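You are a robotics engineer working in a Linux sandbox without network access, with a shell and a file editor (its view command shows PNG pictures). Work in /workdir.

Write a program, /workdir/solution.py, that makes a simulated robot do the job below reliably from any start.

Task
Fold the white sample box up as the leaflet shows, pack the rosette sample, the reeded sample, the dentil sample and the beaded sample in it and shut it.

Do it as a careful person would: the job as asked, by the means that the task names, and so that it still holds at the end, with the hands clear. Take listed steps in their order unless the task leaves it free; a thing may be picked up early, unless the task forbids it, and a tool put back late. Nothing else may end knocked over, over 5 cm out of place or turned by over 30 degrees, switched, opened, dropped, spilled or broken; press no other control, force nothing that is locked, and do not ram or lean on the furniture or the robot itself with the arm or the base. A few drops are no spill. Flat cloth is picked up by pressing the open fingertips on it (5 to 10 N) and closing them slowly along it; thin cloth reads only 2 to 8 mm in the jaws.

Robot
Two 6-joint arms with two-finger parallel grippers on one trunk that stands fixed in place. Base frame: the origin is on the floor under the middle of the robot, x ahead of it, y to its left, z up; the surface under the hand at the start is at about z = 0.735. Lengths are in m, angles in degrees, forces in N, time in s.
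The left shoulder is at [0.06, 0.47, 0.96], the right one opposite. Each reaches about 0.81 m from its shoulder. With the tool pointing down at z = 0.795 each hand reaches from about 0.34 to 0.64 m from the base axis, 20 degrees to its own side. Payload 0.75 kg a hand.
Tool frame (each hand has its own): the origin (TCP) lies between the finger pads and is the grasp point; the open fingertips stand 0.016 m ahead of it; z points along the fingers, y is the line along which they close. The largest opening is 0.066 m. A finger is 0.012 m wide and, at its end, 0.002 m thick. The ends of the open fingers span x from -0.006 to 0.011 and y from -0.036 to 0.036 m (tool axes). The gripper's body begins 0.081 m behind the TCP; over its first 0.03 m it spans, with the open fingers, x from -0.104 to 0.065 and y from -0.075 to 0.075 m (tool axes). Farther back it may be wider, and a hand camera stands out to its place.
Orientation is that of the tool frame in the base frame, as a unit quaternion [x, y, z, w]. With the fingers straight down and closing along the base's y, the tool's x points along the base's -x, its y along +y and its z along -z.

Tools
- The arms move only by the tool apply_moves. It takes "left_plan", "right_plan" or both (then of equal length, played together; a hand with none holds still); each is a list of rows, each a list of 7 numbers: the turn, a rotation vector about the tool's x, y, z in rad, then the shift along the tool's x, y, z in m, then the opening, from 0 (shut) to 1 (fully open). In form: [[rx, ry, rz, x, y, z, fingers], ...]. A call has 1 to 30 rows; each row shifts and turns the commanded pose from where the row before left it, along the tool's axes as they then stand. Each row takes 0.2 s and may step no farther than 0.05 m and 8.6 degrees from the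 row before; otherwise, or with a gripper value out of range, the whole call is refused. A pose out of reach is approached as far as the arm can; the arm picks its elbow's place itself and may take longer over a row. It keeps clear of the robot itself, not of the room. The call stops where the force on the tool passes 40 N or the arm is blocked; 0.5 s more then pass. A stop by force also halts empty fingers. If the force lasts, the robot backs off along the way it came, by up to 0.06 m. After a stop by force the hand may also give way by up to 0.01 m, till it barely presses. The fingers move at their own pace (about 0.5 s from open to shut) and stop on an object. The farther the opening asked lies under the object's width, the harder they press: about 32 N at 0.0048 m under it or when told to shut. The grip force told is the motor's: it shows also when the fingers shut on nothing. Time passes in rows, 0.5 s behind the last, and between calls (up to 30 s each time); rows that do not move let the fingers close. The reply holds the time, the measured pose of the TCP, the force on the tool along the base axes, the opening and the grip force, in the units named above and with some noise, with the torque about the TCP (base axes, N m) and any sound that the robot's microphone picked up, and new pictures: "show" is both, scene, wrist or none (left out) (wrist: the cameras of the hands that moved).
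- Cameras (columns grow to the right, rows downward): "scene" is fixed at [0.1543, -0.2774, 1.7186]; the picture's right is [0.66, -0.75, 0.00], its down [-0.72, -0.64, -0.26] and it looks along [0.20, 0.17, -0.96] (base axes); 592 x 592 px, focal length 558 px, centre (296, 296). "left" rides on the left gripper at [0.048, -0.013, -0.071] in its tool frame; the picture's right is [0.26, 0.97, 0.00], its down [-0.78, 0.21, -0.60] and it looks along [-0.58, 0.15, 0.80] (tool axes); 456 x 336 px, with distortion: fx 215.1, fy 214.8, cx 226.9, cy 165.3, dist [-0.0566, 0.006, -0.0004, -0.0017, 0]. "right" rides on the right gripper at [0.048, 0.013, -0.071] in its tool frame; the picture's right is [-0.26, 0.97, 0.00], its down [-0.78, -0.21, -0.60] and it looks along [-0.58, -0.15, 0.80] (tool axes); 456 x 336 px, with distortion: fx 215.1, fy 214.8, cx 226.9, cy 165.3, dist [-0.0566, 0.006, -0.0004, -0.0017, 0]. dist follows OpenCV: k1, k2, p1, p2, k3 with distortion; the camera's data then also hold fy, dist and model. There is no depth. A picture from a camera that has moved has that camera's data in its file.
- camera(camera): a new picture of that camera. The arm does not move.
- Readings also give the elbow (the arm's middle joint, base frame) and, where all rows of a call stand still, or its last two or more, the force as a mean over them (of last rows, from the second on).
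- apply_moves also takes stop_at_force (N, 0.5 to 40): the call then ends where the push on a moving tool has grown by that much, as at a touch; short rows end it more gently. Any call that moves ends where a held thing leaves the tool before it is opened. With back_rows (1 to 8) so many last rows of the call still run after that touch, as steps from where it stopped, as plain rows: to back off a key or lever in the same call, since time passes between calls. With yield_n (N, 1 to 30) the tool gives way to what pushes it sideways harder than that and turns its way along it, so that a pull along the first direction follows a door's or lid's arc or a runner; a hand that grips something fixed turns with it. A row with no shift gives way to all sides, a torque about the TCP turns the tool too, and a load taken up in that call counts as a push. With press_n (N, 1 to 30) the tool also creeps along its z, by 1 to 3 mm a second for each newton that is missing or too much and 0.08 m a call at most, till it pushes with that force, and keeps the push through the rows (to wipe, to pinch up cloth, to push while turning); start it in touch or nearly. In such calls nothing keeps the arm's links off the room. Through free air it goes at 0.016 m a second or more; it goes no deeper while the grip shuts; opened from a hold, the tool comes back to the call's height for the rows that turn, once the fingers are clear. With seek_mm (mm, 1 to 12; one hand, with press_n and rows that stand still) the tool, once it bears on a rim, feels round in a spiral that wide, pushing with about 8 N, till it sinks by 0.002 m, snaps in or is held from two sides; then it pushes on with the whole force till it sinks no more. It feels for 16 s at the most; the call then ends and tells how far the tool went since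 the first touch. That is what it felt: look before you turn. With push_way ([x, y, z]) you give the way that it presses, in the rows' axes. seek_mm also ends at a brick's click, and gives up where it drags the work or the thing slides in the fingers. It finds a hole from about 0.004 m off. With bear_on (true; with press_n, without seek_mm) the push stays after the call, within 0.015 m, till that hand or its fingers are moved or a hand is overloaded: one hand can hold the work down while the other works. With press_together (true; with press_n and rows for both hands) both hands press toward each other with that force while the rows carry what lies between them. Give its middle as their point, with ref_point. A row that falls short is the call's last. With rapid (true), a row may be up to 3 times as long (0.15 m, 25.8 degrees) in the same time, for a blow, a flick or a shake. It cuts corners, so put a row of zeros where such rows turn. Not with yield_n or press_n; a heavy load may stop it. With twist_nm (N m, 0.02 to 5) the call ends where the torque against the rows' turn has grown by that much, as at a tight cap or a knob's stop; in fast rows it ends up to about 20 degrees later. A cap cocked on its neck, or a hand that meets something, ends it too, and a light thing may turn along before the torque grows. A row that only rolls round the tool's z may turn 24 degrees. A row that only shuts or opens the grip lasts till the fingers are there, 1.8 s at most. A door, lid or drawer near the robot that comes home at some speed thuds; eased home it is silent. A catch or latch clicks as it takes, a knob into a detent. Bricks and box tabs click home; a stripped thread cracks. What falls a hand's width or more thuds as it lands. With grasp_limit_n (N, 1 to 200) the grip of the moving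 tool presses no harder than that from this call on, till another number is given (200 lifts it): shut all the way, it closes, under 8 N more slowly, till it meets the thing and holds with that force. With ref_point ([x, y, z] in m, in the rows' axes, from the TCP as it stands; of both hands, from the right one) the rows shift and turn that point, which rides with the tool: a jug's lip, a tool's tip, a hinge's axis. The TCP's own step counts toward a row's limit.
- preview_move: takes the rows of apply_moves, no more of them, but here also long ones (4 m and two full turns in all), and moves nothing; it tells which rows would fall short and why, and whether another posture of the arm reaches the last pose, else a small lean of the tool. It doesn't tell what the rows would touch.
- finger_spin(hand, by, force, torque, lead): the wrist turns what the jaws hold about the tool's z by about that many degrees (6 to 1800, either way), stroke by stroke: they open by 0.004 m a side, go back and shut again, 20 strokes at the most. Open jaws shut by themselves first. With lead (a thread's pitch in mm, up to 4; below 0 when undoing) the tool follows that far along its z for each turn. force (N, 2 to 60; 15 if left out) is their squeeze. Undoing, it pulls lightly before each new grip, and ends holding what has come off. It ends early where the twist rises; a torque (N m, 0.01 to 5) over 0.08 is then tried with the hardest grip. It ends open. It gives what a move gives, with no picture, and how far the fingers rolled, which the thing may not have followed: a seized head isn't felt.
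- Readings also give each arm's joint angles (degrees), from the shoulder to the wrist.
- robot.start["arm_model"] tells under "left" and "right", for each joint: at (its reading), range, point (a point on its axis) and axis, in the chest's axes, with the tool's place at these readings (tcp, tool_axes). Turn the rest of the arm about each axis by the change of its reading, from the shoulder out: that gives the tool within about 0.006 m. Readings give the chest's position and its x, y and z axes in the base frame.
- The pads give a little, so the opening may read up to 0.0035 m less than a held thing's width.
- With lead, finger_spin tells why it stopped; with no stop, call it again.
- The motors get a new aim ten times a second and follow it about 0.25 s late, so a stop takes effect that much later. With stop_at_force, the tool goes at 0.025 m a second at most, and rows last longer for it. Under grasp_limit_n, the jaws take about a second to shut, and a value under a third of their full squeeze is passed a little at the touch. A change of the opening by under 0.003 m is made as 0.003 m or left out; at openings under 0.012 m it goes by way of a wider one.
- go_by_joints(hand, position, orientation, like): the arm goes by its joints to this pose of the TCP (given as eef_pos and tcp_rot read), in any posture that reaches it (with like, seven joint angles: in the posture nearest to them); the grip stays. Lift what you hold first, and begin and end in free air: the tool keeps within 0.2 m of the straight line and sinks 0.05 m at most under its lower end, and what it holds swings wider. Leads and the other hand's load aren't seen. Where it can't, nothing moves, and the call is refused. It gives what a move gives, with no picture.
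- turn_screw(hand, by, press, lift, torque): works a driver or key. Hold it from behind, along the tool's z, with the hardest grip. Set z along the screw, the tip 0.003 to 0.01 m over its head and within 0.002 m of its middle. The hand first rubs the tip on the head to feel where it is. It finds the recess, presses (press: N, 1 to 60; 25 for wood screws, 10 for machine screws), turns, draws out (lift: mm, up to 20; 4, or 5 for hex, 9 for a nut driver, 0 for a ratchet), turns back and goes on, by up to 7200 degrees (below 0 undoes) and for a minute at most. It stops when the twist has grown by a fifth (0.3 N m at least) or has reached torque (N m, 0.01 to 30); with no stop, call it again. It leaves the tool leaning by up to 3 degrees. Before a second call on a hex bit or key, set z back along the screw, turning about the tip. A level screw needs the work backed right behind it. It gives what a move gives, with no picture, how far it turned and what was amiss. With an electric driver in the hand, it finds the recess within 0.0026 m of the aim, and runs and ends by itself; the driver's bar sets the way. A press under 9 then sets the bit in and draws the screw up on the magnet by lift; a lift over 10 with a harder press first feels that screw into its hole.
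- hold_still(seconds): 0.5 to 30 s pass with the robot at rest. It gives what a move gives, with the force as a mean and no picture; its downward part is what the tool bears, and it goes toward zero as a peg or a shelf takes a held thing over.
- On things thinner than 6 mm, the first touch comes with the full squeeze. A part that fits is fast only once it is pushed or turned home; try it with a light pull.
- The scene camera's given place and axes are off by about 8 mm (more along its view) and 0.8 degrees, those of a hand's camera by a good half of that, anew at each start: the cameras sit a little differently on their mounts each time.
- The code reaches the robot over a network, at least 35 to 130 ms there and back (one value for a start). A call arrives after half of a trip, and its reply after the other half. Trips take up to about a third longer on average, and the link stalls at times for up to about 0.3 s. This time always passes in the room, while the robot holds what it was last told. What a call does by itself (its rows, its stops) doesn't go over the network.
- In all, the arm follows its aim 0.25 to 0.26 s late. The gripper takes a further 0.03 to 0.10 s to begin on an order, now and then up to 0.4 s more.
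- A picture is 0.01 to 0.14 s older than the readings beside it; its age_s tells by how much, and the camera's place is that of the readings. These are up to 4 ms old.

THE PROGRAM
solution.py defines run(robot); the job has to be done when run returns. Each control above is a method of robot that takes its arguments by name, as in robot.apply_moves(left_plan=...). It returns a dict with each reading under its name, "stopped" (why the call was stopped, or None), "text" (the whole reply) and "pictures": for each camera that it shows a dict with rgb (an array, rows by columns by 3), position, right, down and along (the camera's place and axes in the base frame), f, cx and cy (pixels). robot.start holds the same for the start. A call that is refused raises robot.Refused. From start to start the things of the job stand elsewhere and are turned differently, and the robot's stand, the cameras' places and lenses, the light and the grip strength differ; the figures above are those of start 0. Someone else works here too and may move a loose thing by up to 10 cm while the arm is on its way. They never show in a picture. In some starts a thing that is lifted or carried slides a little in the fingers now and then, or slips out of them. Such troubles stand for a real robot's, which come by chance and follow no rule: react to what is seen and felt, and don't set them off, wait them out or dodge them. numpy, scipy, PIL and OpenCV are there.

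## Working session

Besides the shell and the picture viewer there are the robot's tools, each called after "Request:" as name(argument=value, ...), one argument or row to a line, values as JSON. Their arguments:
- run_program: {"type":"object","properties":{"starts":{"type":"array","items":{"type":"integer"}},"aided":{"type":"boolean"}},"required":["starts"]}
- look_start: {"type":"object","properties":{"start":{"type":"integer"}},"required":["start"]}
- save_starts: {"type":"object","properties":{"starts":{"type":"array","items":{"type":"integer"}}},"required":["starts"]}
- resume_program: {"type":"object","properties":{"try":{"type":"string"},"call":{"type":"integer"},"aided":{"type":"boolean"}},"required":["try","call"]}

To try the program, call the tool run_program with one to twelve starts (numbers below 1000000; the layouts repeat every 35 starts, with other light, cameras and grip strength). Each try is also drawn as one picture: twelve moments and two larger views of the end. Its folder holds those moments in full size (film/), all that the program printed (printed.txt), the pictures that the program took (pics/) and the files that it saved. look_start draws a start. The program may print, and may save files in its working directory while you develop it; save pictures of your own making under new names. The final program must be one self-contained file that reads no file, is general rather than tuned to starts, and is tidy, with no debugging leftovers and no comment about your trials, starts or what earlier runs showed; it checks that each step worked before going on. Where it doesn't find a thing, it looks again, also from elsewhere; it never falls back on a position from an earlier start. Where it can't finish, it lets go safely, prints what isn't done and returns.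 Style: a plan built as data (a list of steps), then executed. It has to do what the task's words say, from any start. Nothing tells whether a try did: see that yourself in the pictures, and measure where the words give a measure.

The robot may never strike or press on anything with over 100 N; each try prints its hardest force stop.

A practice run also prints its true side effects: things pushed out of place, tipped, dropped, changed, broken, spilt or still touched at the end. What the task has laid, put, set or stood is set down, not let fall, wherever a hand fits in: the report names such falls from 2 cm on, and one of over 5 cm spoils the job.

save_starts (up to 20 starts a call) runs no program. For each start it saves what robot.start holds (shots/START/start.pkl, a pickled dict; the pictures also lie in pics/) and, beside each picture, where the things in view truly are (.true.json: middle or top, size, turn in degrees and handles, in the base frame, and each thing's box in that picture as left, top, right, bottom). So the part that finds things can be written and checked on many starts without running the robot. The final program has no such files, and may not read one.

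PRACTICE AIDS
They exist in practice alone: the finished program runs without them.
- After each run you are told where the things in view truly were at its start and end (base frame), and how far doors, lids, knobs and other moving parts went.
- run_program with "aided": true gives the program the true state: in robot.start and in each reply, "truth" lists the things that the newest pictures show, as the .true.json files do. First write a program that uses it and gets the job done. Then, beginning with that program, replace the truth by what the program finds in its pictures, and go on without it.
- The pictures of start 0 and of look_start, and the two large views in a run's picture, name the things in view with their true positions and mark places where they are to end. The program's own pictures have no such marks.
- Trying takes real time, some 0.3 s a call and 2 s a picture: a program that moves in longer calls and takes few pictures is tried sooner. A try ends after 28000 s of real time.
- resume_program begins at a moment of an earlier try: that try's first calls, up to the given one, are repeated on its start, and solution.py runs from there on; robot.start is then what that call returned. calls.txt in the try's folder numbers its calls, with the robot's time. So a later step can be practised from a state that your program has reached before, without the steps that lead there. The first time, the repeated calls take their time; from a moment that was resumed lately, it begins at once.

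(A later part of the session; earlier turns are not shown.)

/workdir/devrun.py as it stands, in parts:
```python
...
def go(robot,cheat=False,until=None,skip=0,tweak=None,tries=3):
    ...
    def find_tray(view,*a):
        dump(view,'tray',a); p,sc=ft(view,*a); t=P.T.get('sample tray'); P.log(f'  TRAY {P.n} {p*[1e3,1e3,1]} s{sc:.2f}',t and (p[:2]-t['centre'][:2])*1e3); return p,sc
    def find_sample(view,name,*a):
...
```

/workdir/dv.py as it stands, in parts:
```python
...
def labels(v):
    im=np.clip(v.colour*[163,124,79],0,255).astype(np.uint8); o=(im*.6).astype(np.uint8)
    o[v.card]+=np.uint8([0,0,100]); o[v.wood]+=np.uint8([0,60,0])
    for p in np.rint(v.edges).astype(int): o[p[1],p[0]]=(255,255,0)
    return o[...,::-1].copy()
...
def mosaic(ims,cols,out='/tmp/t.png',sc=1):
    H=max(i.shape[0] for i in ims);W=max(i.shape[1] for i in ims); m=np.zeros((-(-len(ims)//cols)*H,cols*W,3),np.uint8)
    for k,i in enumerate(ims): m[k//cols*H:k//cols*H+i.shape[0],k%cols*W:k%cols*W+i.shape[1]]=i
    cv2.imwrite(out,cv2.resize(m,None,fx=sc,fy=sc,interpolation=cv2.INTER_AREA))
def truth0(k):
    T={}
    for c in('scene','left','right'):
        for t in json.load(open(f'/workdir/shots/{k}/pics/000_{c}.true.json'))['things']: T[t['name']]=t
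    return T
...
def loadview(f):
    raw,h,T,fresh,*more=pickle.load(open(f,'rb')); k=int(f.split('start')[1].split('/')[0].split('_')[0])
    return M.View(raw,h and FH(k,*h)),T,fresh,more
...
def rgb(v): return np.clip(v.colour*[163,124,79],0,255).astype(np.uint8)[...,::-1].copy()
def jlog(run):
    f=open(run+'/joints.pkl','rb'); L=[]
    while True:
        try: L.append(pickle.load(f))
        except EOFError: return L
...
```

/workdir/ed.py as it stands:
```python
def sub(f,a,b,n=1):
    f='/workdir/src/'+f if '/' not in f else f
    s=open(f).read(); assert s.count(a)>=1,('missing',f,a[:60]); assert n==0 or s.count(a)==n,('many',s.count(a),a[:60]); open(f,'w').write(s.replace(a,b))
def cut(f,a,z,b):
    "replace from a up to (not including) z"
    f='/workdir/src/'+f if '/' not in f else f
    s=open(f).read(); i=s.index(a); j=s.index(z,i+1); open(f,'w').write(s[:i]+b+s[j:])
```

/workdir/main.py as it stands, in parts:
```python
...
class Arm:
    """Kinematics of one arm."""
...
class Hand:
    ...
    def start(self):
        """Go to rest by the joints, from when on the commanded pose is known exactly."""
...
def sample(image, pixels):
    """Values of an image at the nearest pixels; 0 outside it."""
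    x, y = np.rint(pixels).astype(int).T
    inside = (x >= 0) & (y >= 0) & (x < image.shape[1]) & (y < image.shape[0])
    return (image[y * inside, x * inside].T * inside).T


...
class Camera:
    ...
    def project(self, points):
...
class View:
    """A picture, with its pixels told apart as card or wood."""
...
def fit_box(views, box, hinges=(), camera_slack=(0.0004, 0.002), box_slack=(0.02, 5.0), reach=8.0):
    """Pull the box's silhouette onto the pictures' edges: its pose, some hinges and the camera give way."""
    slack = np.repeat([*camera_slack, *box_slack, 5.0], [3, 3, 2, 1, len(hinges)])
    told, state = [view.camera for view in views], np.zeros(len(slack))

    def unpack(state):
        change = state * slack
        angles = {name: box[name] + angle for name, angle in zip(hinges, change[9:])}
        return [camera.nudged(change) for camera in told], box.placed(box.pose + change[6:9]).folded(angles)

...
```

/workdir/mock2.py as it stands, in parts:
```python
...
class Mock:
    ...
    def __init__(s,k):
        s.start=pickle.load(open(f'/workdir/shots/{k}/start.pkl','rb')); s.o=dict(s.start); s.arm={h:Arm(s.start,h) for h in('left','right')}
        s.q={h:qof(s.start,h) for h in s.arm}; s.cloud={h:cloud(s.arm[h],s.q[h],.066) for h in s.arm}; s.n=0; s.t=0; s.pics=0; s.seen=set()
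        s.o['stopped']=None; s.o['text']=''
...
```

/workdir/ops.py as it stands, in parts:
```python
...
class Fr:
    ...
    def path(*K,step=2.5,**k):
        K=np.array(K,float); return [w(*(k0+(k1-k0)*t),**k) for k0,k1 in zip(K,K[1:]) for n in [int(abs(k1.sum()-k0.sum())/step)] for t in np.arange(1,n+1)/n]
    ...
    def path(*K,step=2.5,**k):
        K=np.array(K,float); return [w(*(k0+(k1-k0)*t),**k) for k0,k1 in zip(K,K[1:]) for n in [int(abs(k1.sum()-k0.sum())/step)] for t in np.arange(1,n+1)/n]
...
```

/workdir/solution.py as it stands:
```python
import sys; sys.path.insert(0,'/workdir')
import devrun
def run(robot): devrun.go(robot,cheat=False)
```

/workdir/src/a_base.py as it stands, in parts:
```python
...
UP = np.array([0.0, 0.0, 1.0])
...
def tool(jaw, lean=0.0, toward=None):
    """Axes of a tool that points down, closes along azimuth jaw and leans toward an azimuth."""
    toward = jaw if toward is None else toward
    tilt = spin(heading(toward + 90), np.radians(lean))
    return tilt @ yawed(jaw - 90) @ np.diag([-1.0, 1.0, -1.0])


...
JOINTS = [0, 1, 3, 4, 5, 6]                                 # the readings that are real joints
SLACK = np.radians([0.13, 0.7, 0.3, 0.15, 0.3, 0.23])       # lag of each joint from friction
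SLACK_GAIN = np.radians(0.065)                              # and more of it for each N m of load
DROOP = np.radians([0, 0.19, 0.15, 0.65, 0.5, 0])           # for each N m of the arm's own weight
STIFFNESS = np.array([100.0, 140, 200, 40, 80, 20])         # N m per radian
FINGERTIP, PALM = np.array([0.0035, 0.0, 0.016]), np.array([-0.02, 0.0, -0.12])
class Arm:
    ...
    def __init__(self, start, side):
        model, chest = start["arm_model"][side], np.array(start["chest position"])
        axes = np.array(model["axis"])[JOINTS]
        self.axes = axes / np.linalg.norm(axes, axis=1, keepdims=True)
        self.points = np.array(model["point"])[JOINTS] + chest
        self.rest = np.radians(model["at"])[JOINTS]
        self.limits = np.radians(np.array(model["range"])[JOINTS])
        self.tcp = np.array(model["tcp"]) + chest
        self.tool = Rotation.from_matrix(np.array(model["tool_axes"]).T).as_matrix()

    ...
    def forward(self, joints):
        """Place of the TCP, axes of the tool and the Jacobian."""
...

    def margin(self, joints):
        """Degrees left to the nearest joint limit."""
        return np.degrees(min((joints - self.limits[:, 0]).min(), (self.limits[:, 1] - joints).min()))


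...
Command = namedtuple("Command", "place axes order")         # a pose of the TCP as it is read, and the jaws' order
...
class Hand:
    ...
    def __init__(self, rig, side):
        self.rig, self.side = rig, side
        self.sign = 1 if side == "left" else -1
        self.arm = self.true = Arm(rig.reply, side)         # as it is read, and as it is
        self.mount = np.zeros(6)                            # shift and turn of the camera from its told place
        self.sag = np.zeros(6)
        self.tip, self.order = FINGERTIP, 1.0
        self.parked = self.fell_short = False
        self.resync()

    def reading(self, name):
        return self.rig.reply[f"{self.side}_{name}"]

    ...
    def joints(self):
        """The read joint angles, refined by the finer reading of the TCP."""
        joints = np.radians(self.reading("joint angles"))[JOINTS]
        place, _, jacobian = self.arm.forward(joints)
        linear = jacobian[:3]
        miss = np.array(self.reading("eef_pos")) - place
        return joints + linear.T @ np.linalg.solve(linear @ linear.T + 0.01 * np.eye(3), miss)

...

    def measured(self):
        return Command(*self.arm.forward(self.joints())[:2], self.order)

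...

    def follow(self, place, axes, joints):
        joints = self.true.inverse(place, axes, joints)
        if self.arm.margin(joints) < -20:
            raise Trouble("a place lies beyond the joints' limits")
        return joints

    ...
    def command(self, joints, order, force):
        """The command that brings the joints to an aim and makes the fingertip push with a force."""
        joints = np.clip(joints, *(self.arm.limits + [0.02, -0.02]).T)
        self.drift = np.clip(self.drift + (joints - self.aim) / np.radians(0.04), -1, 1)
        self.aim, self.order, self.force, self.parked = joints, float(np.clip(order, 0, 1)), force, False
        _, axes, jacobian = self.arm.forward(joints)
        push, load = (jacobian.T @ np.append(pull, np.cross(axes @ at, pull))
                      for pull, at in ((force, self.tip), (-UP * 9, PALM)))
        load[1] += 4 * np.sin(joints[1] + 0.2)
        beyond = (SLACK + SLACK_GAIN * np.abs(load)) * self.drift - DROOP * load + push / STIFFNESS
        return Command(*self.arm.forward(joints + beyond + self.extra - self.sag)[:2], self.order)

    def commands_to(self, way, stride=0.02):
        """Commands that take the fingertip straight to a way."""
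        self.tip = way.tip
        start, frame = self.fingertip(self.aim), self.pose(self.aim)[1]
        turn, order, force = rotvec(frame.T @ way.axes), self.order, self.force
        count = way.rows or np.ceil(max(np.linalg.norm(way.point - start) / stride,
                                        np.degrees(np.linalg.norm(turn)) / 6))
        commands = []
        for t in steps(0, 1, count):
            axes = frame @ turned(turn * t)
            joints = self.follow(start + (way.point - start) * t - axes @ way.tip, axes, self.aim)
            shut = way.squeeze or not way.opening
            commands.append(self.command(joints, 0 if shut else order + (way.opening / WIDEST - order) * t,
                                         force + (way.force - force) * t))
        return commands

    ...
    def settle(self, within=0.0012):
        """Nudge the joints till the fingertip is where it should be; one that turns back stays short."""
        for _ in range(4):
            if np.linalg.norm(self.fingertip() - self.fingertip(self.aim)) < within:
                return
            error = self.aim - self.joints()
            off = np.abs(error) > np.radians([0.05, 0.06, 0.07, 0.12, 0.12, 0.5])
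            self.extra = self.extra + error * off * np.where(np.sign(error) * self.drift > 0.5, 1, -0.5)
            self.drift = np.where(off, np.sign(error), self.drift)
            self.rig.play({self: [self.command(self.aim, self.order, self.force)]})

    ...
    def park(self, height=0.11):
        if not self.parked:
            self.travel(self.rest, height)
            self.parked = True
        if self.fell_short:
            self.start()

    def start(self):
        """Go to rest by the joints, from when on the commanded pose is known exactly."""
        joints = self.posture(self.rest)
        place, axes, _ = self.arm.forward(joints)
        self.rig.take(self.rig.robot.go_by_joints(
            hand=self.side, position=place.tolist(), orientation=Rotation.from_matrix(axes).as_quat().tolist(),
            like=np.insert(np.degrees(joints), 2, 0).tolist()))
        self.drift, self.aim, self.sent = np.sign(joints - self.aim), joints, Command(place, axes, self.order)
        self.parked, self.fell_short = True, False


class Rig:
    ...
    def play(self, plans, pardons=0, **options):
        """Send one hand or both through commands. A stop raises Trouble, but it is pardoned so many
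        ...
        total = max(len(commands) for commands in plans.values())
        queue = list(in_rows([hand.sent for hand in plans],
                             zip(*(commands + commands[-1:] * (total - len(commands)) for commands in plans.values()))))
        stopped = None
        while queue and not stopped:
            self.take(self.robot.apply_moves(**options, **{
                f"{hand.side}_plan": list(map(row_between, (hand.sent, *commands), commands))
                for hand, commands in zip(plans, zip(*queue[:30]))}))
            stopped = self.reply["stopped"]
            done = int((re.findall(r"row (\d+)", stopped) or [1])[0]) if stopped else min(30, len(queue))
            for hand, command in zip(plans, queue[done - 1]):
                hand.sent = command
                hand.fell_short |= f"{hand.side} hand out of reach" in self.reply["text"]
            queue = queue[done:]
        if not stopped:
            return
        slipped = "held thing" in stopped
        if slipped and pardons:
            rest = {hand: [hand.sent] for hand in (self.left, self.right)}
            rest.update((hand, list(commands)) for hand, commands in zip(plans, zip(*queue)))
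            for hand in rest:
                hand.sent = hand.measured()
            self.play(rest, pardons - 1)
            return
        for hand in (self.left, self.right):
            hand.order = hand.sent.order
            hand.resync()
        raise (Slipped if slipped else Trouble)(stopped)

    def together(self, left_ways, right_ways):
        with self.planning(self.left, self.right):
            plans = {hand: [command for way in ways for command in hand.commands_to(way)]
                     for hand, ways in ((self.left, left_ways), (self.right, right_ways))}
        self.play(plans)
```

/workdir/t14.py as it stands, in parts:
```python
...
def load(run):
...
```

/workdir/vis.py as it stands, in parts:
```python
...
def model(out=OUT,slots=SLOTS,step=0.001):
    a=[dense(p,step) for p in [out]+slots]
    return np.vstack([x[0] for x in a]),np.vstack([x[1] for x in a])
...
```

View /tmp/t.png

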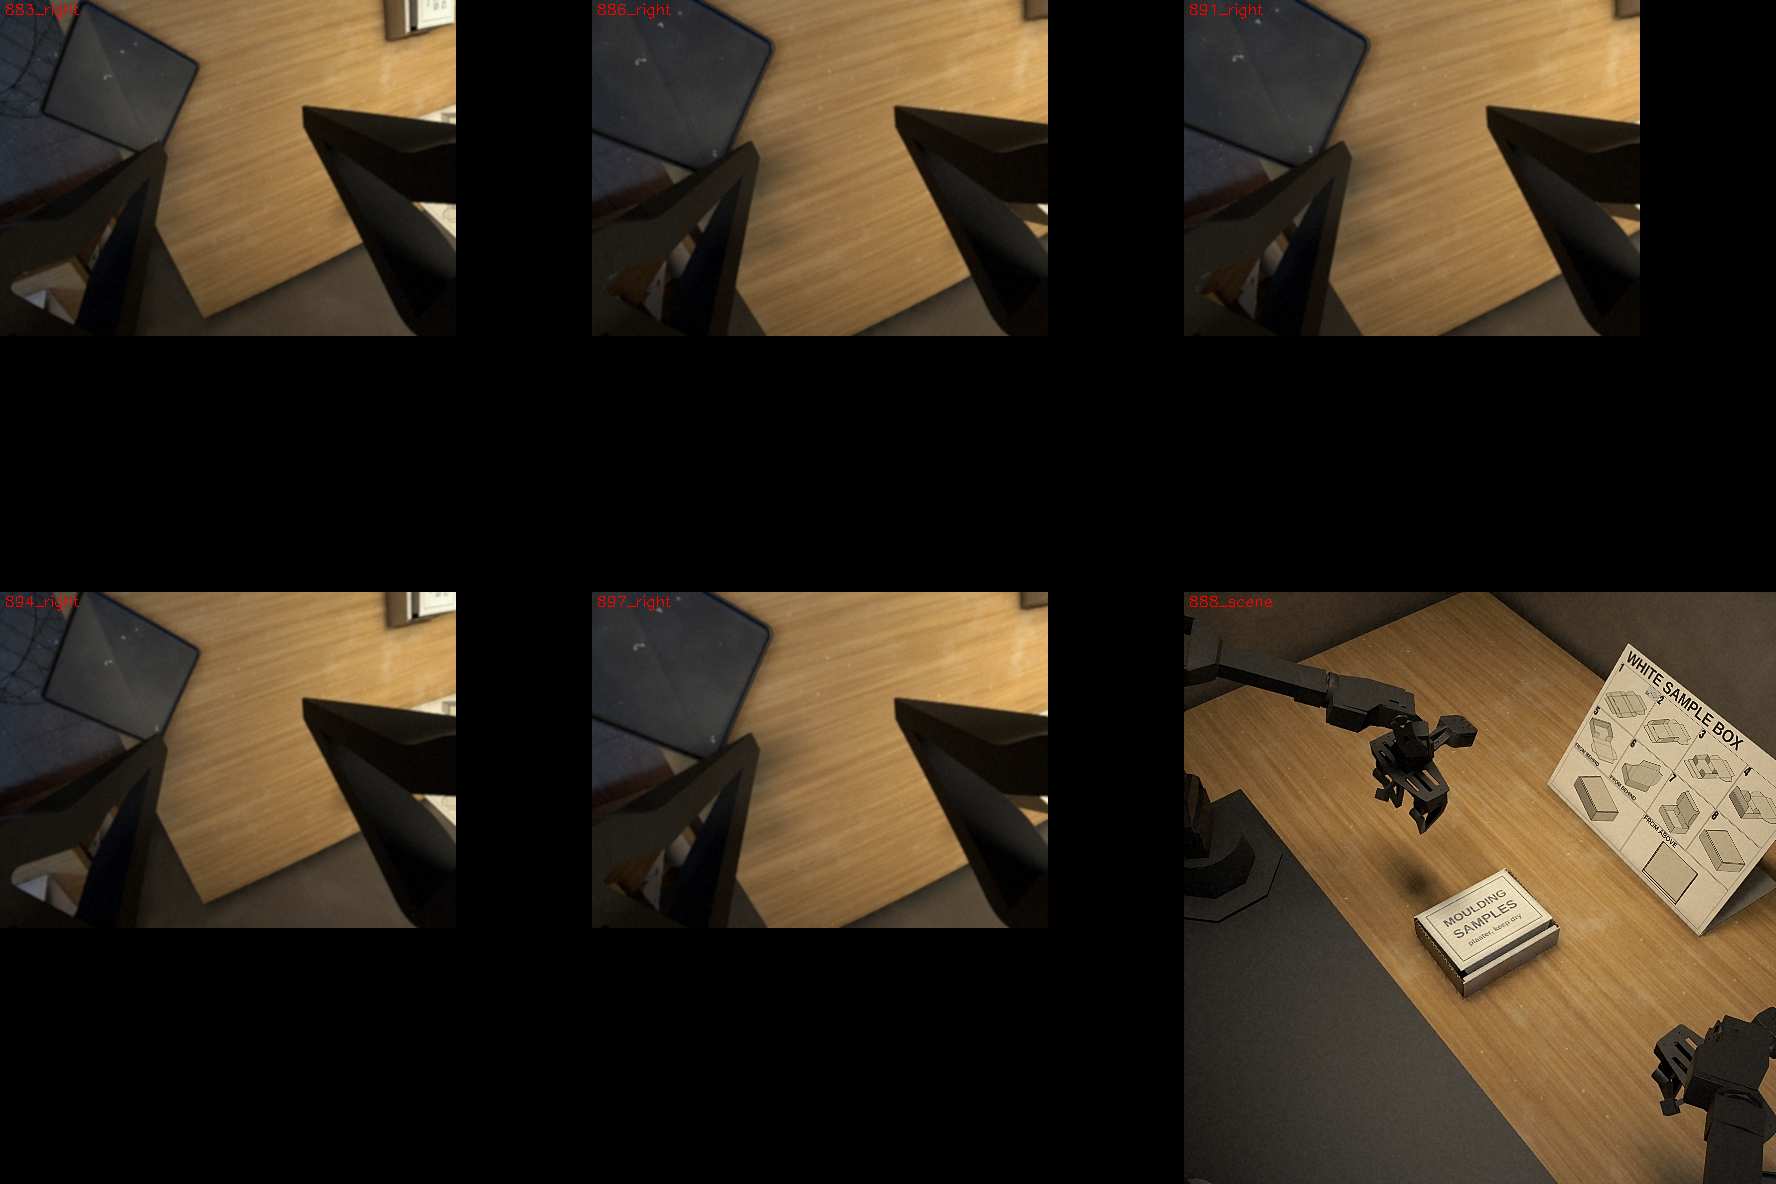

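```bash
cd /workdir && cat dv.py; cat > t16.py <<'E'
from dv import *
import cv2
ims=[]
xs,ys=np.meshgrid(np.arange(.8,.05,-.004),np.arange(.5,-.9,-.004),indexing='ij')
P=np.c_[xs.ravel(),ys.ravel(),np.full(xs.size,.735)]
for k in range(35):
    st=pickle.load(open(f'shots/{k}/start.pkl','rb')); im=np.zeros((len(P),3),np.uint8); wood=np.zeros(len(P),bool)
    for c in('right','scene'):
        v=M.View(st['pictures'][c]); px=v.told.project(P); ok=((P-v.told.place)@v.told.axes[:,2]>.05)
        w=M.sample(v.wood,px)&ok; rgb=M.sample(np.asarray(st['pictures'][c]['rgb']),px)*ok[:,None]
        use=(w|~wood)&(rgb.sum(1)>0); im[use]=rgb[use]; wood|=w
    im=np.ascontiguousarray(im.reshape(*xs.shape,3)[...,::-1])
    for y in(-.4,-.5,-.6): c=int((.5-y)/.004); cv2.line(im,(c,0),(c,400),(0,255,0),1)
    cv2.putText(im,str(k),(4,14),0,.5,(0,0,255),2); ims.append(im)
cv2.imwrite('/tmp/t.png',np.vstack([np.hstack(ims[i:i+5]) for i in range(0,35,5)]))
E
python3 t16.py
```

```text
"dev helpers for offline vision"
import pickle,json,glob,sys,time,numpy as np,cv2
import main as M
np.set_printoptions(precision=3,suppress=True,linewidth=170)
class Fake:
    def __init__(s,start): s.start=start
def labels(v):
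    im=np.clip(v.colour*[163,124,79],0,255).astype(np.uint8); o=(im*.6).astype(np.uint8)
    o[v.card]+=np.uint8([0,0,100]); o[v.wood]+=np.uint8([0,60,0])
    for p in np.rint(v.edges).astype(int): o[p[1],p[0]]=(255,255,0)
    return o[...,::-1].copy()
def overlay(v,box,cam=None,sc=2,im=None):
    cam=cam or v.camera
    im=np.clip(v.colour*[163,124,79],0,255).astype(np.uint8)[...,::-1] if im is None else im
    im=cv2.resize(im,None,fx=sc,fy=sc,interpolation=cv2.INTER_CUBIC)
    for p in np.rint((v.edges+.5)*sc-.5).astype(int): im[p[1],p[0]]=(0,255,255)
    for p in cam.silhouette(box)[1]: cv2.circle(im,tuple(int(x) for x in np.rint((p+.5)*sc-.5)),1,(255,0,0),-1)
    return im
def mosaic(ims,cols,out='/tmp/t.png',sc=1):
    H=max(i.shape[0] for i in ims);W=max(i.shape[1] for i in ims); m=np.zeros((-(-len(ims)//cols)*H,cols*W,3),np.uint8)
    for k,i in enumerate(ims): m[k//cols*H:k//cols*H+i.shape[0],k%cols*W:k%cols*W+i.shape[1]]=i
    cv2.imwrite(out,cv2.resize(m,None,fx=sc,fy=sc,interpolation=cv2.INTER_AREA))
def truth0(k):
    T={}
    for c in('scene','left','right'):
        for t in json.load(open(f'/workdir/shots/{k}/pics/000_{c}.true.json'))['things']: T[t['name']]=t
    return T
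class FH:
    def __init__(s,k,side,joints,true,mount):
        s.arm=M.Arm(pickle.load(open(f'/workdir/shots/{k%35}/start.pkl','rb')),side); s.j=joints; s.true=s.arm.corrected(np.r_[true,np.zeros(6)]) if isinstance(true,np.ndarray) else true; s.mount=mount; s.side=side
    def joints(s): return s.j
def loadview(f):
    raw,h,T,fresh,*more=pickle.load(open(f,'rb')); k=int(f.split('start')[1].split('/')[0].split('_')[0])
    return M.View(raw,h and FH(k,*h)),T,fresh,more
def loadviews(f):
    v,T,fresh,(bx,doubt,*more)=loadview(f); k=int(f.split('start')[1].split('/')[0].split('_')[0])
    return [M.View(raw,FH(k,*h)) for raw,h in (more[0] if more else [])]+[v],T,bx,doubt
def truebox(T,ang={}):
    t=T['box']; return M.Box(*t['centre'][:2],t['yaw'],{**ang,**{n:x['now'] for n,x in T.items() if 'now' in x}})
def rgb(v): return np.clip(v.colour*[163,124,79],0,255).astype(np.uint8)[...,::-1].copy()
def jlog(run):
    f=open(run+'/joints.pkl','rb'); L=[]
    while True:
        try: L.append(pickle.load(f))
        except EOFError: return L
def calviews(run):
    "views taken while calibrating, as lists per series"
    k=int(run.split('start')[1]); rig=M.Rig(Fake(pickle.load(open(f'/workdir/shots/{k%35}/start.pkl','rb')))); out=[]; last=-99
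    files=[f for f in sorted(glob.glob(run+'/pics/*.png')) if 'scene' not in f and '/000_' not in f]
    for f,(n,fr,hs) in zip(files,[x for x in jlog(run) if x[1][-1]=='picture']):
        if fr[-2]=='calibrate':
            i=int('right' in f); h=(rig.left,rig.right)[i]; d=hs[i]
            p=json.load(open(f[:-3]+'json')); p['rgb']=cv2.imread(f)[...,::-1]; h.joints=lambda d=d:d['q']; v=M.View(p,h); v.raw=p; v.d=d
            if n-last>12: out.append([])
            out[-1].append(v); last=n
    return rig,out
```

View /tmp/t.png

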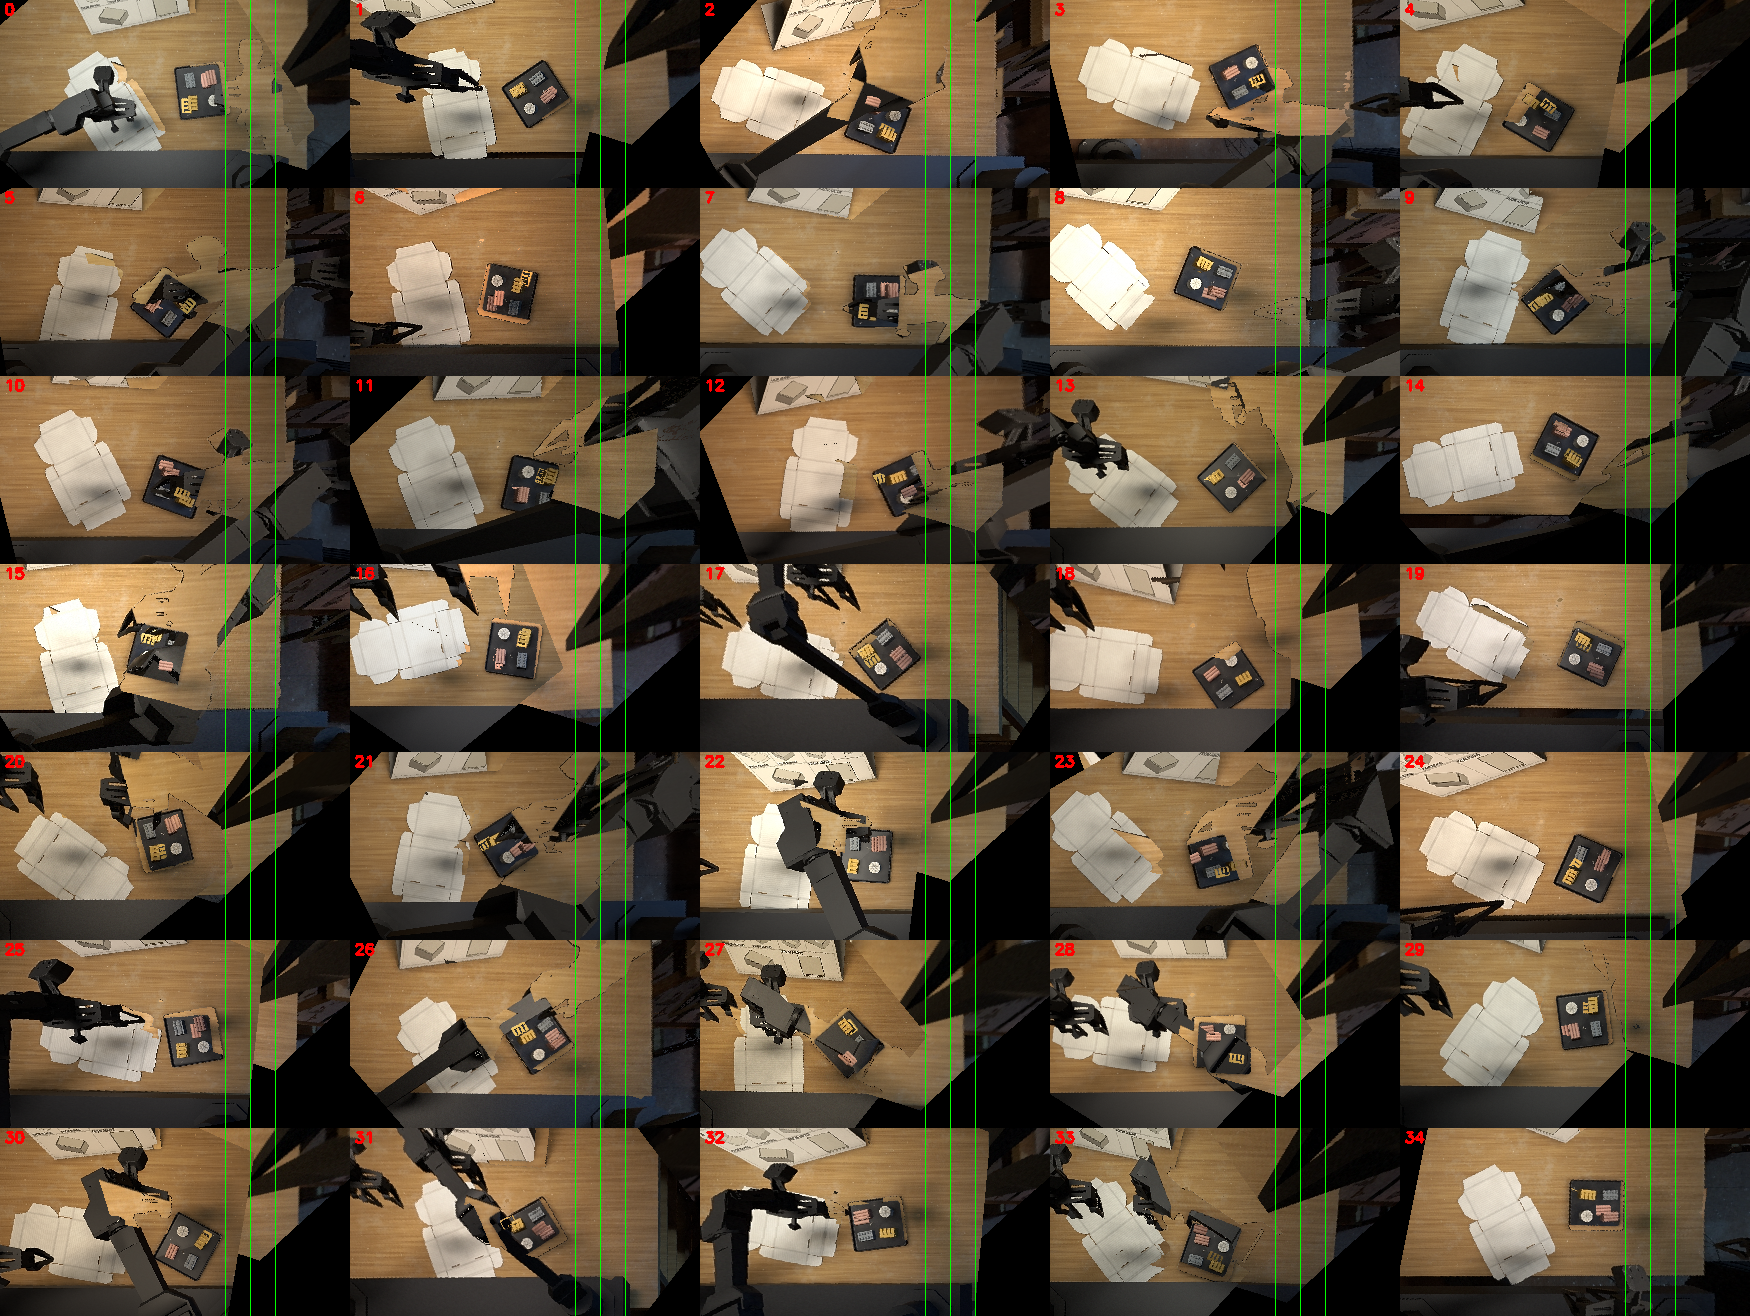

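```bash
cd /workdir && cat > t17.py <<'E'
from dv import *
ims=[]
for f in ['045_start27/views/0805_tray','045_start27/views/0059_tray','045_start27/views/0808_tray','045_start20/views/0872_tray']:
    v,T,fresh,more=loadview(f'runs/{f}.pkl'); ims+=[rgb(v),labels(v)]
mosaic(ims,4)
for k in range(35):
    T=truth0(k); t=T.get('sample tray')
    if t: print(k,np.round(t['centre'][:2],2),[round(np.linalg.norm(np.subtract(T[n+' sample']['centre'][:2],t['centre'][:2])),3) for n in M.SAMPLES if n+' sample' in T],end='; ')
E
python3 t17.py; sed -n 1,25p mock.py
```

```text
1 [ 0.44 -0.21] [np.float64(0.062), np.float64(0.061), np.float64(0.062), np.float64(0.062)]; 2 [ 0.34 -0.21] [np.float64(0.061), np.float64(0.062), np.float64(0.061), np.float64(0.061)]; 3 [ 0.49 -0.26] [np.float64(0.061), np.float64(0.061), np.float64(0.062), np.float64(0.061)]; 4 [ 0.32 -0.09] [np.float64(0.061), np.float64(0.062), np.float64(0.061), np.float64(0.062)]; 5 [ 0.32 -0.16] [np.float64(0.061), np.float64(0.062), np.float64(0.061), np.float64(0.062)]; 6 [ 0.38 -0.15] [np.float64(0.062), np.float64(0.062), np.float64(0.061), np.float64(0.061)]; 7 [ 0.34 -0.2 ] [np.float64(0.062), np.float64(0.062), np.float64(0.062), np.float64(0.061)]; 8 [ 0.44 -0.12] [np.float64(0.061), np.float64(0.061), np.float64(0.061), np.float64(0.061)]; 9 [ 0.35 -0.11] [np.float64(0.062), np.float64(0.061), np.float64(0.062), np.float64(0.061)]; 10 [ 0.37 -0.19] [np.float64(0.062), np.float64(0.061), np.float64(0.062), np.float64(0.061)]; 12 [ 0.36 -0.29] [np.float64(0.061), np.float64(0.061), np.float64(0.061), np.float64(0.062)]; 14 [ 0.52 -0.16] [np.float64(0.062), np.float64(0.062), np.float64(0.061), np.float64(0.061)]; 16 [ 0.44 -0.15] [np.float64(0.061), np.float64(0.061), np.float64(0.062), np.float64(0.062)]; 17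 [ 0.41 -0.26] [np.float64(0.062), np.float64(0.062), np.float64(0.061), np.float64(0.062)]; 18 [ 0.33 -0.23] [np.float64(0.061), np.float64(0.062), np.float64(0.061), np.float64(0.062)]; 19 [ 0.42 -0.27] [np.float64(0.062), np.float64(0.061), np.float64(0.062), np.float64(0.061)]; 20 [ 0.43 -0.15] [np.float64(0.061), np.float64(0.062), np.float64(0.061), np.float64(0.062)]; 21 [ 0.41 -0.11] [np.float64(0.062), np.float64(0.062), np.float64(0.061), np.float64(0.061)]; 22 [ 0.39 -0.16] [np.float64(0.061), np.float64(0.062), np.float64(0.062), np.float64(0.062)]; 23 [ 0.36 -0.15] [np.float64(0.062), np.float64(0.062), np.float64(0.061), np.float64(0.061)]; 25 [ 0.39 -0.27] [np.float64(0.062), np.float64(0.062), np.float64(0.062), np.float64(0.062)]; 26 [ 0.42 -0.27] [np.float64(0.061), np.float64(0.062), np.float64(0.062), np.float64(0.061)]; 28 [ 0.4 -0.2] [np.float64(0.062), np.float64(0.062), np.float64(0.062), np.float64(0.062)]; 29 [ 0.47 -0.24] [np.float64(0.062), np.float64(0.062), np.float64(0.061), np.float64(0.061)]; 30 [ 0.33 -0.26] [np.float64(0.062), np.float64(0.061), np.float64(0.061), np.float64(0.061)]; 32 [ 0.41 -0.21] [np.float64(0.062), np.float64(0.062), np.float64(0.062), np.float64(0.061)]; 33 [ 0.32 -0.14] [np.float64(0.062), np.float64(0.062), np.float64(0.062), np.float64(0.062)]; 34 [ 0.48 -0.27] [np.float64(0.062), np.float64(0.061), np.float64(0.062), np.float64(0.062)]; import sys,pickle,json,runpy,os,numpy as np,copy
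sys.path.insert(0,'/workdir')
from kin import *
import traceback
from scipy.spatial import cKDTree
from mot import CAL
def grid(x,y,z,d=.012): return np.array([(a,b,c) for a in np.linspace(*x,int((x[1]-x[0])/d)+2) for b in np.linspace(*y,int((y[1]-y[0])/d)+2) for c in np.linspace(*z,int((z[1]-z[0])/d)+2)])
BODY=np.vstack([grid((-.03,.03),(-.075,.075),(-.111,-.081)),grid((-.104,-.03),(-.025,.025),(-.135,-.085)),grid((.035,.065),(-.028,.028),(-.09,-.06)),grid((-.035,.035),(-.04,.04),(-.23,-.11),.02)])
FING=np.array([(.0035+a*(.005+.22*t),b*(.002+.32*t),.016-t) for t in np.arange(0,.098,.012) for a in(-1,0,1) for b in(0,1)]); NF=2*len(FING)
def cloud(arm,q,op):
    p,Rm=arm.fk(q); F=FING+[0,op/2,0]; return p+np.vstack([F,F*[1,-1,1],BODY])@Rm.T
class Mock:
    class Refused(Exception): pass
    def __init__(s,k):
        s.start=pickle.load(open(f'/workdir/shots/{k}/start.pkl','rb'))
        T={}
        for c in('scene','left','right'):
            for t in json.load(open(f'/workdir/shots/{k}/pics/000_{c}.true.json'))['things']: T[t["name"]]=t
        s.start['truth']=list(T.values()); s.o=dict(s.start); s.arm={h:Arm(s.start,h) for h in('left','right')}
        s.cloud={}; s.off={h:np.radians(CAL.get((k,h),[[0]*6])[0]) for h in s.arm}
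        s.q={h:qof(s.start,h) for h in s.arm}
        if len(sys.argv)>2:
            x,y,a=map(float,sys.argv[2:5]); s.start['truth']=[dict(T['white sample box'],centre=[x,y,.736],yaw=a)]+[t for n,t in T.items() if 'box' not in n]; s.o=dict(s.start)
    def apply_moves(s,**kw):
        s.o=dict(s.o)
```

View /tmp/t.png

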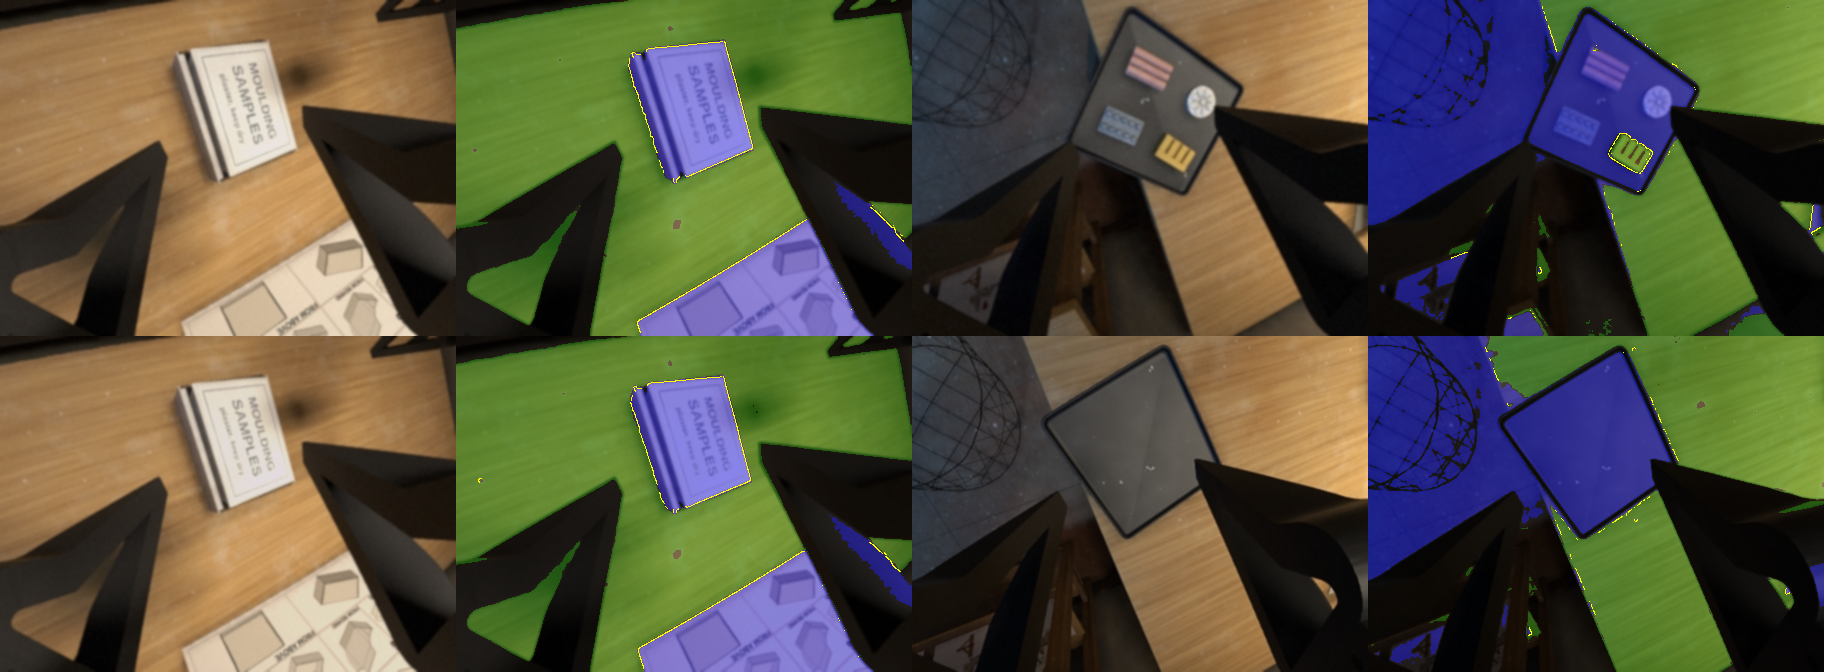

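```bash
cd /workdir && grep -E "^(79[6-9]|80[0-9]|81[0-3]) " runs/045_start27/log.txt | cut -c1-420; grep -c "out of reach" runs/045_*/log.txt; grep "out of reach" runs/045_*/log.txt | cut -c1-330; python3 - <<'E'
import pickle,numpy as np,sys
sys.path.insert(0,'/workdir')
import main as M
sys.modules['main']=M
from dv import jlog
np.set_printoptions(precision=0,suppress=True)
for r in jlog('runs/045_start27'):
    if 792<=r[0]<=813: print(r[0],r[1][-2:],np.degrees(r[2][1]['aim']),np.degrees(r[2][1]['q']))
print(np.degrees(M.Arm(pickle.load(open('shots/0/start.pkl','rb')),'right').limits).T)
E
```

```text
796 push_box_away>check_shut:1571 | 
797 view_of>picture>travel:346 R e[0.5 1.6 1.9] F[-14 -28 -10] op66.0/0 | 
798 look>view_of>picture:951 | 
800 view_of>picture>travel:346 R e[0.3 0.1 0.2] F[2 2 2] op66.0/0 | 
801 look>view_of>picture:951 | 
803 view_of>picture>travel:346 R e[ -4.8 594.9  27.5] F[0 0 2] op66.0/0 |  right hand out of reach, approached as far as the arm can: row 2 (row 2: the arm is stretched; short by 0.044 m and 4.0 degrees)
804 look_for_tray>view_of>picture:951 | 
806 view_of>picture>travel:346 R e[ 12.  624.7 -79.1] F[-6 -5  0] op66.0/0 |  right hand out of reach, approached as far as the arm can: row 2 (row 2: the arm is stretched; short by 0.025 m and 0.0 degrees)
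807 look_for_tray>view_of>picture:951 | 
809 view_of>picture>travel:346 R e[-11.7 637.  -62.3] F[2 2 5] op66.0/0 |  right hand out of reach, approached as far as the arm can: row 5 (row 5: joint 2 at its end (1 is at the shoulder); short by 0.02 m and 0.0 degrees)
810 look_for_tray>view_of>picture:951 | 
812 recover>park>travel:346 R e[ 50.9 370.9 -34.5] F[5 4 4] op66.0/0 |  right hand out of reach, approached as far as the arm can: row 2 (row 2: joint 2 at its end (1 is at the shoulder); short by 0.038 m and 5.0 degrees)
813 recover>park>start:389 | 
runs/045_start1/log.txt:0
runs/045_start14/log.txt:0
runs/045_start20/log.txt:0
runs/045_start27/log.txt:4
runs/045_start5/log.txt:0
runs/045_start9/log.txt:0
runs/045_start27/log.txt:803 view_of>picture>travel:346 R e[ -4.8 594.9  27.5] F[0 0 2] op66.0/0 |  right hand out of reach, approached as far as the arm can: row 2 (row 2: the arm is stretched; short by 0.044 m and 4.0 degrees)
runs/045_start27/log.txt:806 view_of>picture>travel:346 R e[ 12.  624.7 -79.1] F[-6 -5  0] op66.0/0 |  right hand out of reach, approached as far as the arm can: row 2 (row 2: the arm is stretched; short by 0.025 m and 0.0 degrees)
runs/045_start27/log.txt:809 view_of>picture>travel:346 R e[-11.7 637.  -62.3] F[2 2 5] op66.0/0 |  right hand out of reach, approached as far as the arm can: row 5 (row 5: joint 2 at its end (1 is at the shoulder); short by 0.02 m and 0.0 degrees)
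runs/045_start27/log.txt:812 recover>park>travel:346 R e[ 50.9 370.9 -34.5] F[5 4 4] op66.0/0 |  right hand out of reach, approached as far as the arm can: row 2 (row 2: joint 2 at its end (1 is at the shoulder); short by 0.038 m and 5.0 degrees)
792 ['push_box_away'] [ 53.  50.  74.  41.  32. -60.] [ 53.  51.  74.  41.  33. -60.]
793 ['picture', 'travel'] [63. 39. 48. 14. 74. 65.] [63. 39. 47. 13. 74. 65.]
794 ['view_of', 'picture'] [63. 39. 48. 14. 74. 65.] [63. 39. 47. 13. 74. 65.]
796 ['push_box_away', 'check_shut'] [63. 39. 48. 14. 74. 65.] [63. 39. 47. 13. 74. 65.]
797 ['picture', 'travel'] [63. 46. 33. 13. 81. 67.] [64. 47. 31. 13. 82. 67.]
798 ['view_of', 'picture'] [63. 46. 33. 13. 81. 67.] [64. 47. 31. 13. 82. 67.]
800 ['picture', 'travel'] [ 42.  61.  11.  44. 104.  56.] [ 42.  59.  14.  44. 103.  55.]
801 ['view_of', 'picture'] [ 42.  61.  11.  44. 104.  56.] [ 42.  59.  14.  44. 103.  55.]
803 ['picture', 'travel'] [-24.  16.  90.  14.  98. -22.] [ 41.  59.  14.  44. 103.  55.]
804 ['view_of', 'picture'] [-24.  16.  90.  14.  98. -22.] [ 41.  59.  14.  44. 103.  55.]
806 ['picture', 'travel'] [-29.  14.  70.  13. 120. -23.] [ 41.  59.  14.  44. 104.  55.]
807 ['view_of', 'picture'] [-29.  14.  70.  13. 120. -23.] [ 41.  59.  14.  44. 104.  55.]
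809 ['picture', 'travel'] [-24.  16.  90.  14.  98. -22.] [44. 67. 17. 45. 92. 50.]
810 ['view_of', 'picture'] [-24.  16.  90.  14.  98. -22.] [44. 67. 17. 45. 92. 50.]
812 ['park', 'travel'] [ 30.  -2. 116.   3.  68.  34.] [44. 67. 18. 45. 91. 50.]
813 ['park', 'start'] [ 30.  -2. 116.   3.  68.  34.] [ 30.   0. 115.   3.  69.  34.]
[[-175. -104.    2. -175. -105. -175.]
 [ 175.   70.  178.  175.  126.  175.]]
```

```bash
cd /workdir && cat ed.py
cat > e1.py <<'E'
from ed import *
A,B,C,D,E_,F='a_base','b_box','c_vision','d_calib','e_job','f_fold'
sub(A,'''        self.limits = np.radians(np.array(model["range"])[JOINTS])
''','''        self.limits = np.radians(np.array(model["range"])[JOINTS])
        self.limits[2, 0] = np.radians(18)          # the robot can't steer an arm that is nearly stretched
''')
sub(A,'''    def margin(self, joints):
        """Degrees left to the nearest joint limit."""''','''    def torques(self, joints, force, point):
        """What the joints bear of a force on a point of the tool."""
        _, axes, jacobian = self.forward(joints)
        return jacobian.T @ np.append(force, np.cross(axes @ point, force))

    def own_weight(self, joints):
        return self.torques(joints, -UP * 9, PALM) + np.eye(6)[1] * 4 * np.sin(joints[1] + 0.2)

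    def margin(self, joints):
        """Degrees left to the nearest joint limit."""''')
cut(A,'    def measured(self):','    def follow(self','''    def holding(self, joints):
        """The command that holds the arm in a posture against its weight alone."""
        return Command(*self.arm.forward(joints - DROOP * self.arm.own_weight(joints) - self.sag)[:2], self.order)

    def unstrain(self):
        self.aim, self.drift, self.extra, self.force = self.joints(), np.zeros(6), np.zeros(6), np.zeros(3)

    def resync(self):
        """Be commanded to stay where the hand is, as the robot sees to at a stop."""
        self.unstrain()
        self.sent = self.holding(self.aim)

''')
cut(A,'        _, axes, jacobian = self.arm.forward(joints)\n        push, load','    def commands_to','''        friction = (SLACK + SLACK_GAIN * np.abs(self.arm.own_weight(joints))) * self.drift
        return self.holding(joints + friction + self.arm.torques(joints, force, self.tip) / STIFFNESS + self.extra)

''')
sub(A,'''            self.extra = self.extra + error * off * np.where(np.sign(error) * self.drift > 0.5, 1, -0.5)
''','''            nudge = error * off * np.where(np.sign(error) * self.drift > 0.5, 1, -0.5)
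            self.extra = np.clip(self.extra + nudge, -0.02, 0.02)
''')
sub(A,'self.parked = self.fell_short = False','self.parked = self.unsure = False')
sub(A,'''        if self.fell_short:
            self.start()''','''        if self.unsure:
            self.start()''')
sub(A,'self.parked, self.fell_short = True, False','self.parked, self.unsure = True, False')
cut(A,'            stopped = self.reply["stopped"]','    def together','''            stopped = self.reply["stopped"]
            done = int((re.findall(r"row (\\d+)", stopped) or [1])[0]) if stopped else min(30, len(queue))
            for hand, command in zip(plans, queue[done - 1]):
                hand.sent = command
                if f"{hand.side} hand out of reach" in self.reply["text"]:
                    hand.unsure = True
                    if np.linalg.norm(hand.reading("eef_pos") - command.place) > 0.04:
                        stopped = stopped or f"the {hand.side} arm has fallen short"
            queue = queue[done:]
        if not stopped:
            return
        slipped, hands = "held thing" in stopped, (self.left, self.right)
        self.left.unsure = self.right.unsure = True
        if slipped and pardons:
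            rest = {hand: [hand.sent] for hand in hands}
            rest.update((hand, list(commands)) for hand, commands in zip(plans, zip(*queue)))
            for hand in hands:
                hand.sent = hand.holding(hand.joints())
            self.play(rest, pardons - 1)
            return
        for hand in hands:
            hand.order = hand.sent.order
            hand.resync()
        raise (Slipped if slipped else Trouble)(stopped)

''')
E
python3 e1.py; sed -n '/def holding/,/def commands_to/p' src/a_base.py
```

```text
def sub(f,a,b,n=1):
    f='/workdir/src/'+f if '/' not in f else f
    s=open(f).read(); assert s.count(a)>=1,('missing',f,a[:60]); assert n==0 or s.count(a)==n,('many',s.count(a),a[:60]); open(f,'w').write(s.replace(a,b))
def cut(f,a,z,b):
    "replace from a up to (not including) z"
    f='/workdir/src/'+f if '/' not in f else f
    s=open(f).read(); i=s.index(a); j=s.index(z,i+1); open(f,'w').write(s[:i]+b+s[j:])Traceback (most recent call last):
  File "/workdir/e1.py", line 3, in <module>
    sub(A,'''        self.limits = np.radians(np.array(model["range"])[JOINTS])
    ~~~^^^^^^^^^^^^^^^^^^^^^^^^^^^^^^^^^^^^^^^^^^^^^^^^^^^^^^^^^^^^^^^^^^^^^^^^
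    ''','''        self.limits = np.radians(np.array(model["range"])[JOINTS])
    ^^^^^^^^^^^^^^^^^^^^^^^^^^^^^^^^^^^^^^^^^^^^^^^^^^^^^^^^^^^^^^^^^^^^^^^^^
            self.limits[2, 0] = np.radians(18)          # the robot can't steer an arm that is nearly stretched
            ^^^^^^^^^^^^^^^^^^^^^^^^^^^^^^^^^^^^^^^^^^^^^^^^^^^^^^^^^^^^^^^^^^^^^^^^^^^^^^^^^^^^^^^^^^^^^^^^^^^
    ''')
    ^^^^
  File "/workdir/ed.py", line 3, in sub
    s=open(f).read(); assert s.count(a)>=1,('missing',f,a[:60]); assert n==0 or s.count(a)==n,('many',s.count(a),a[:60]); open(f,'w').write(s.replace(a,b))
      ~~~~^^^
FileNotFoundError: [Errno 2] No such file or directory: '/workdir/src/a_base'
```

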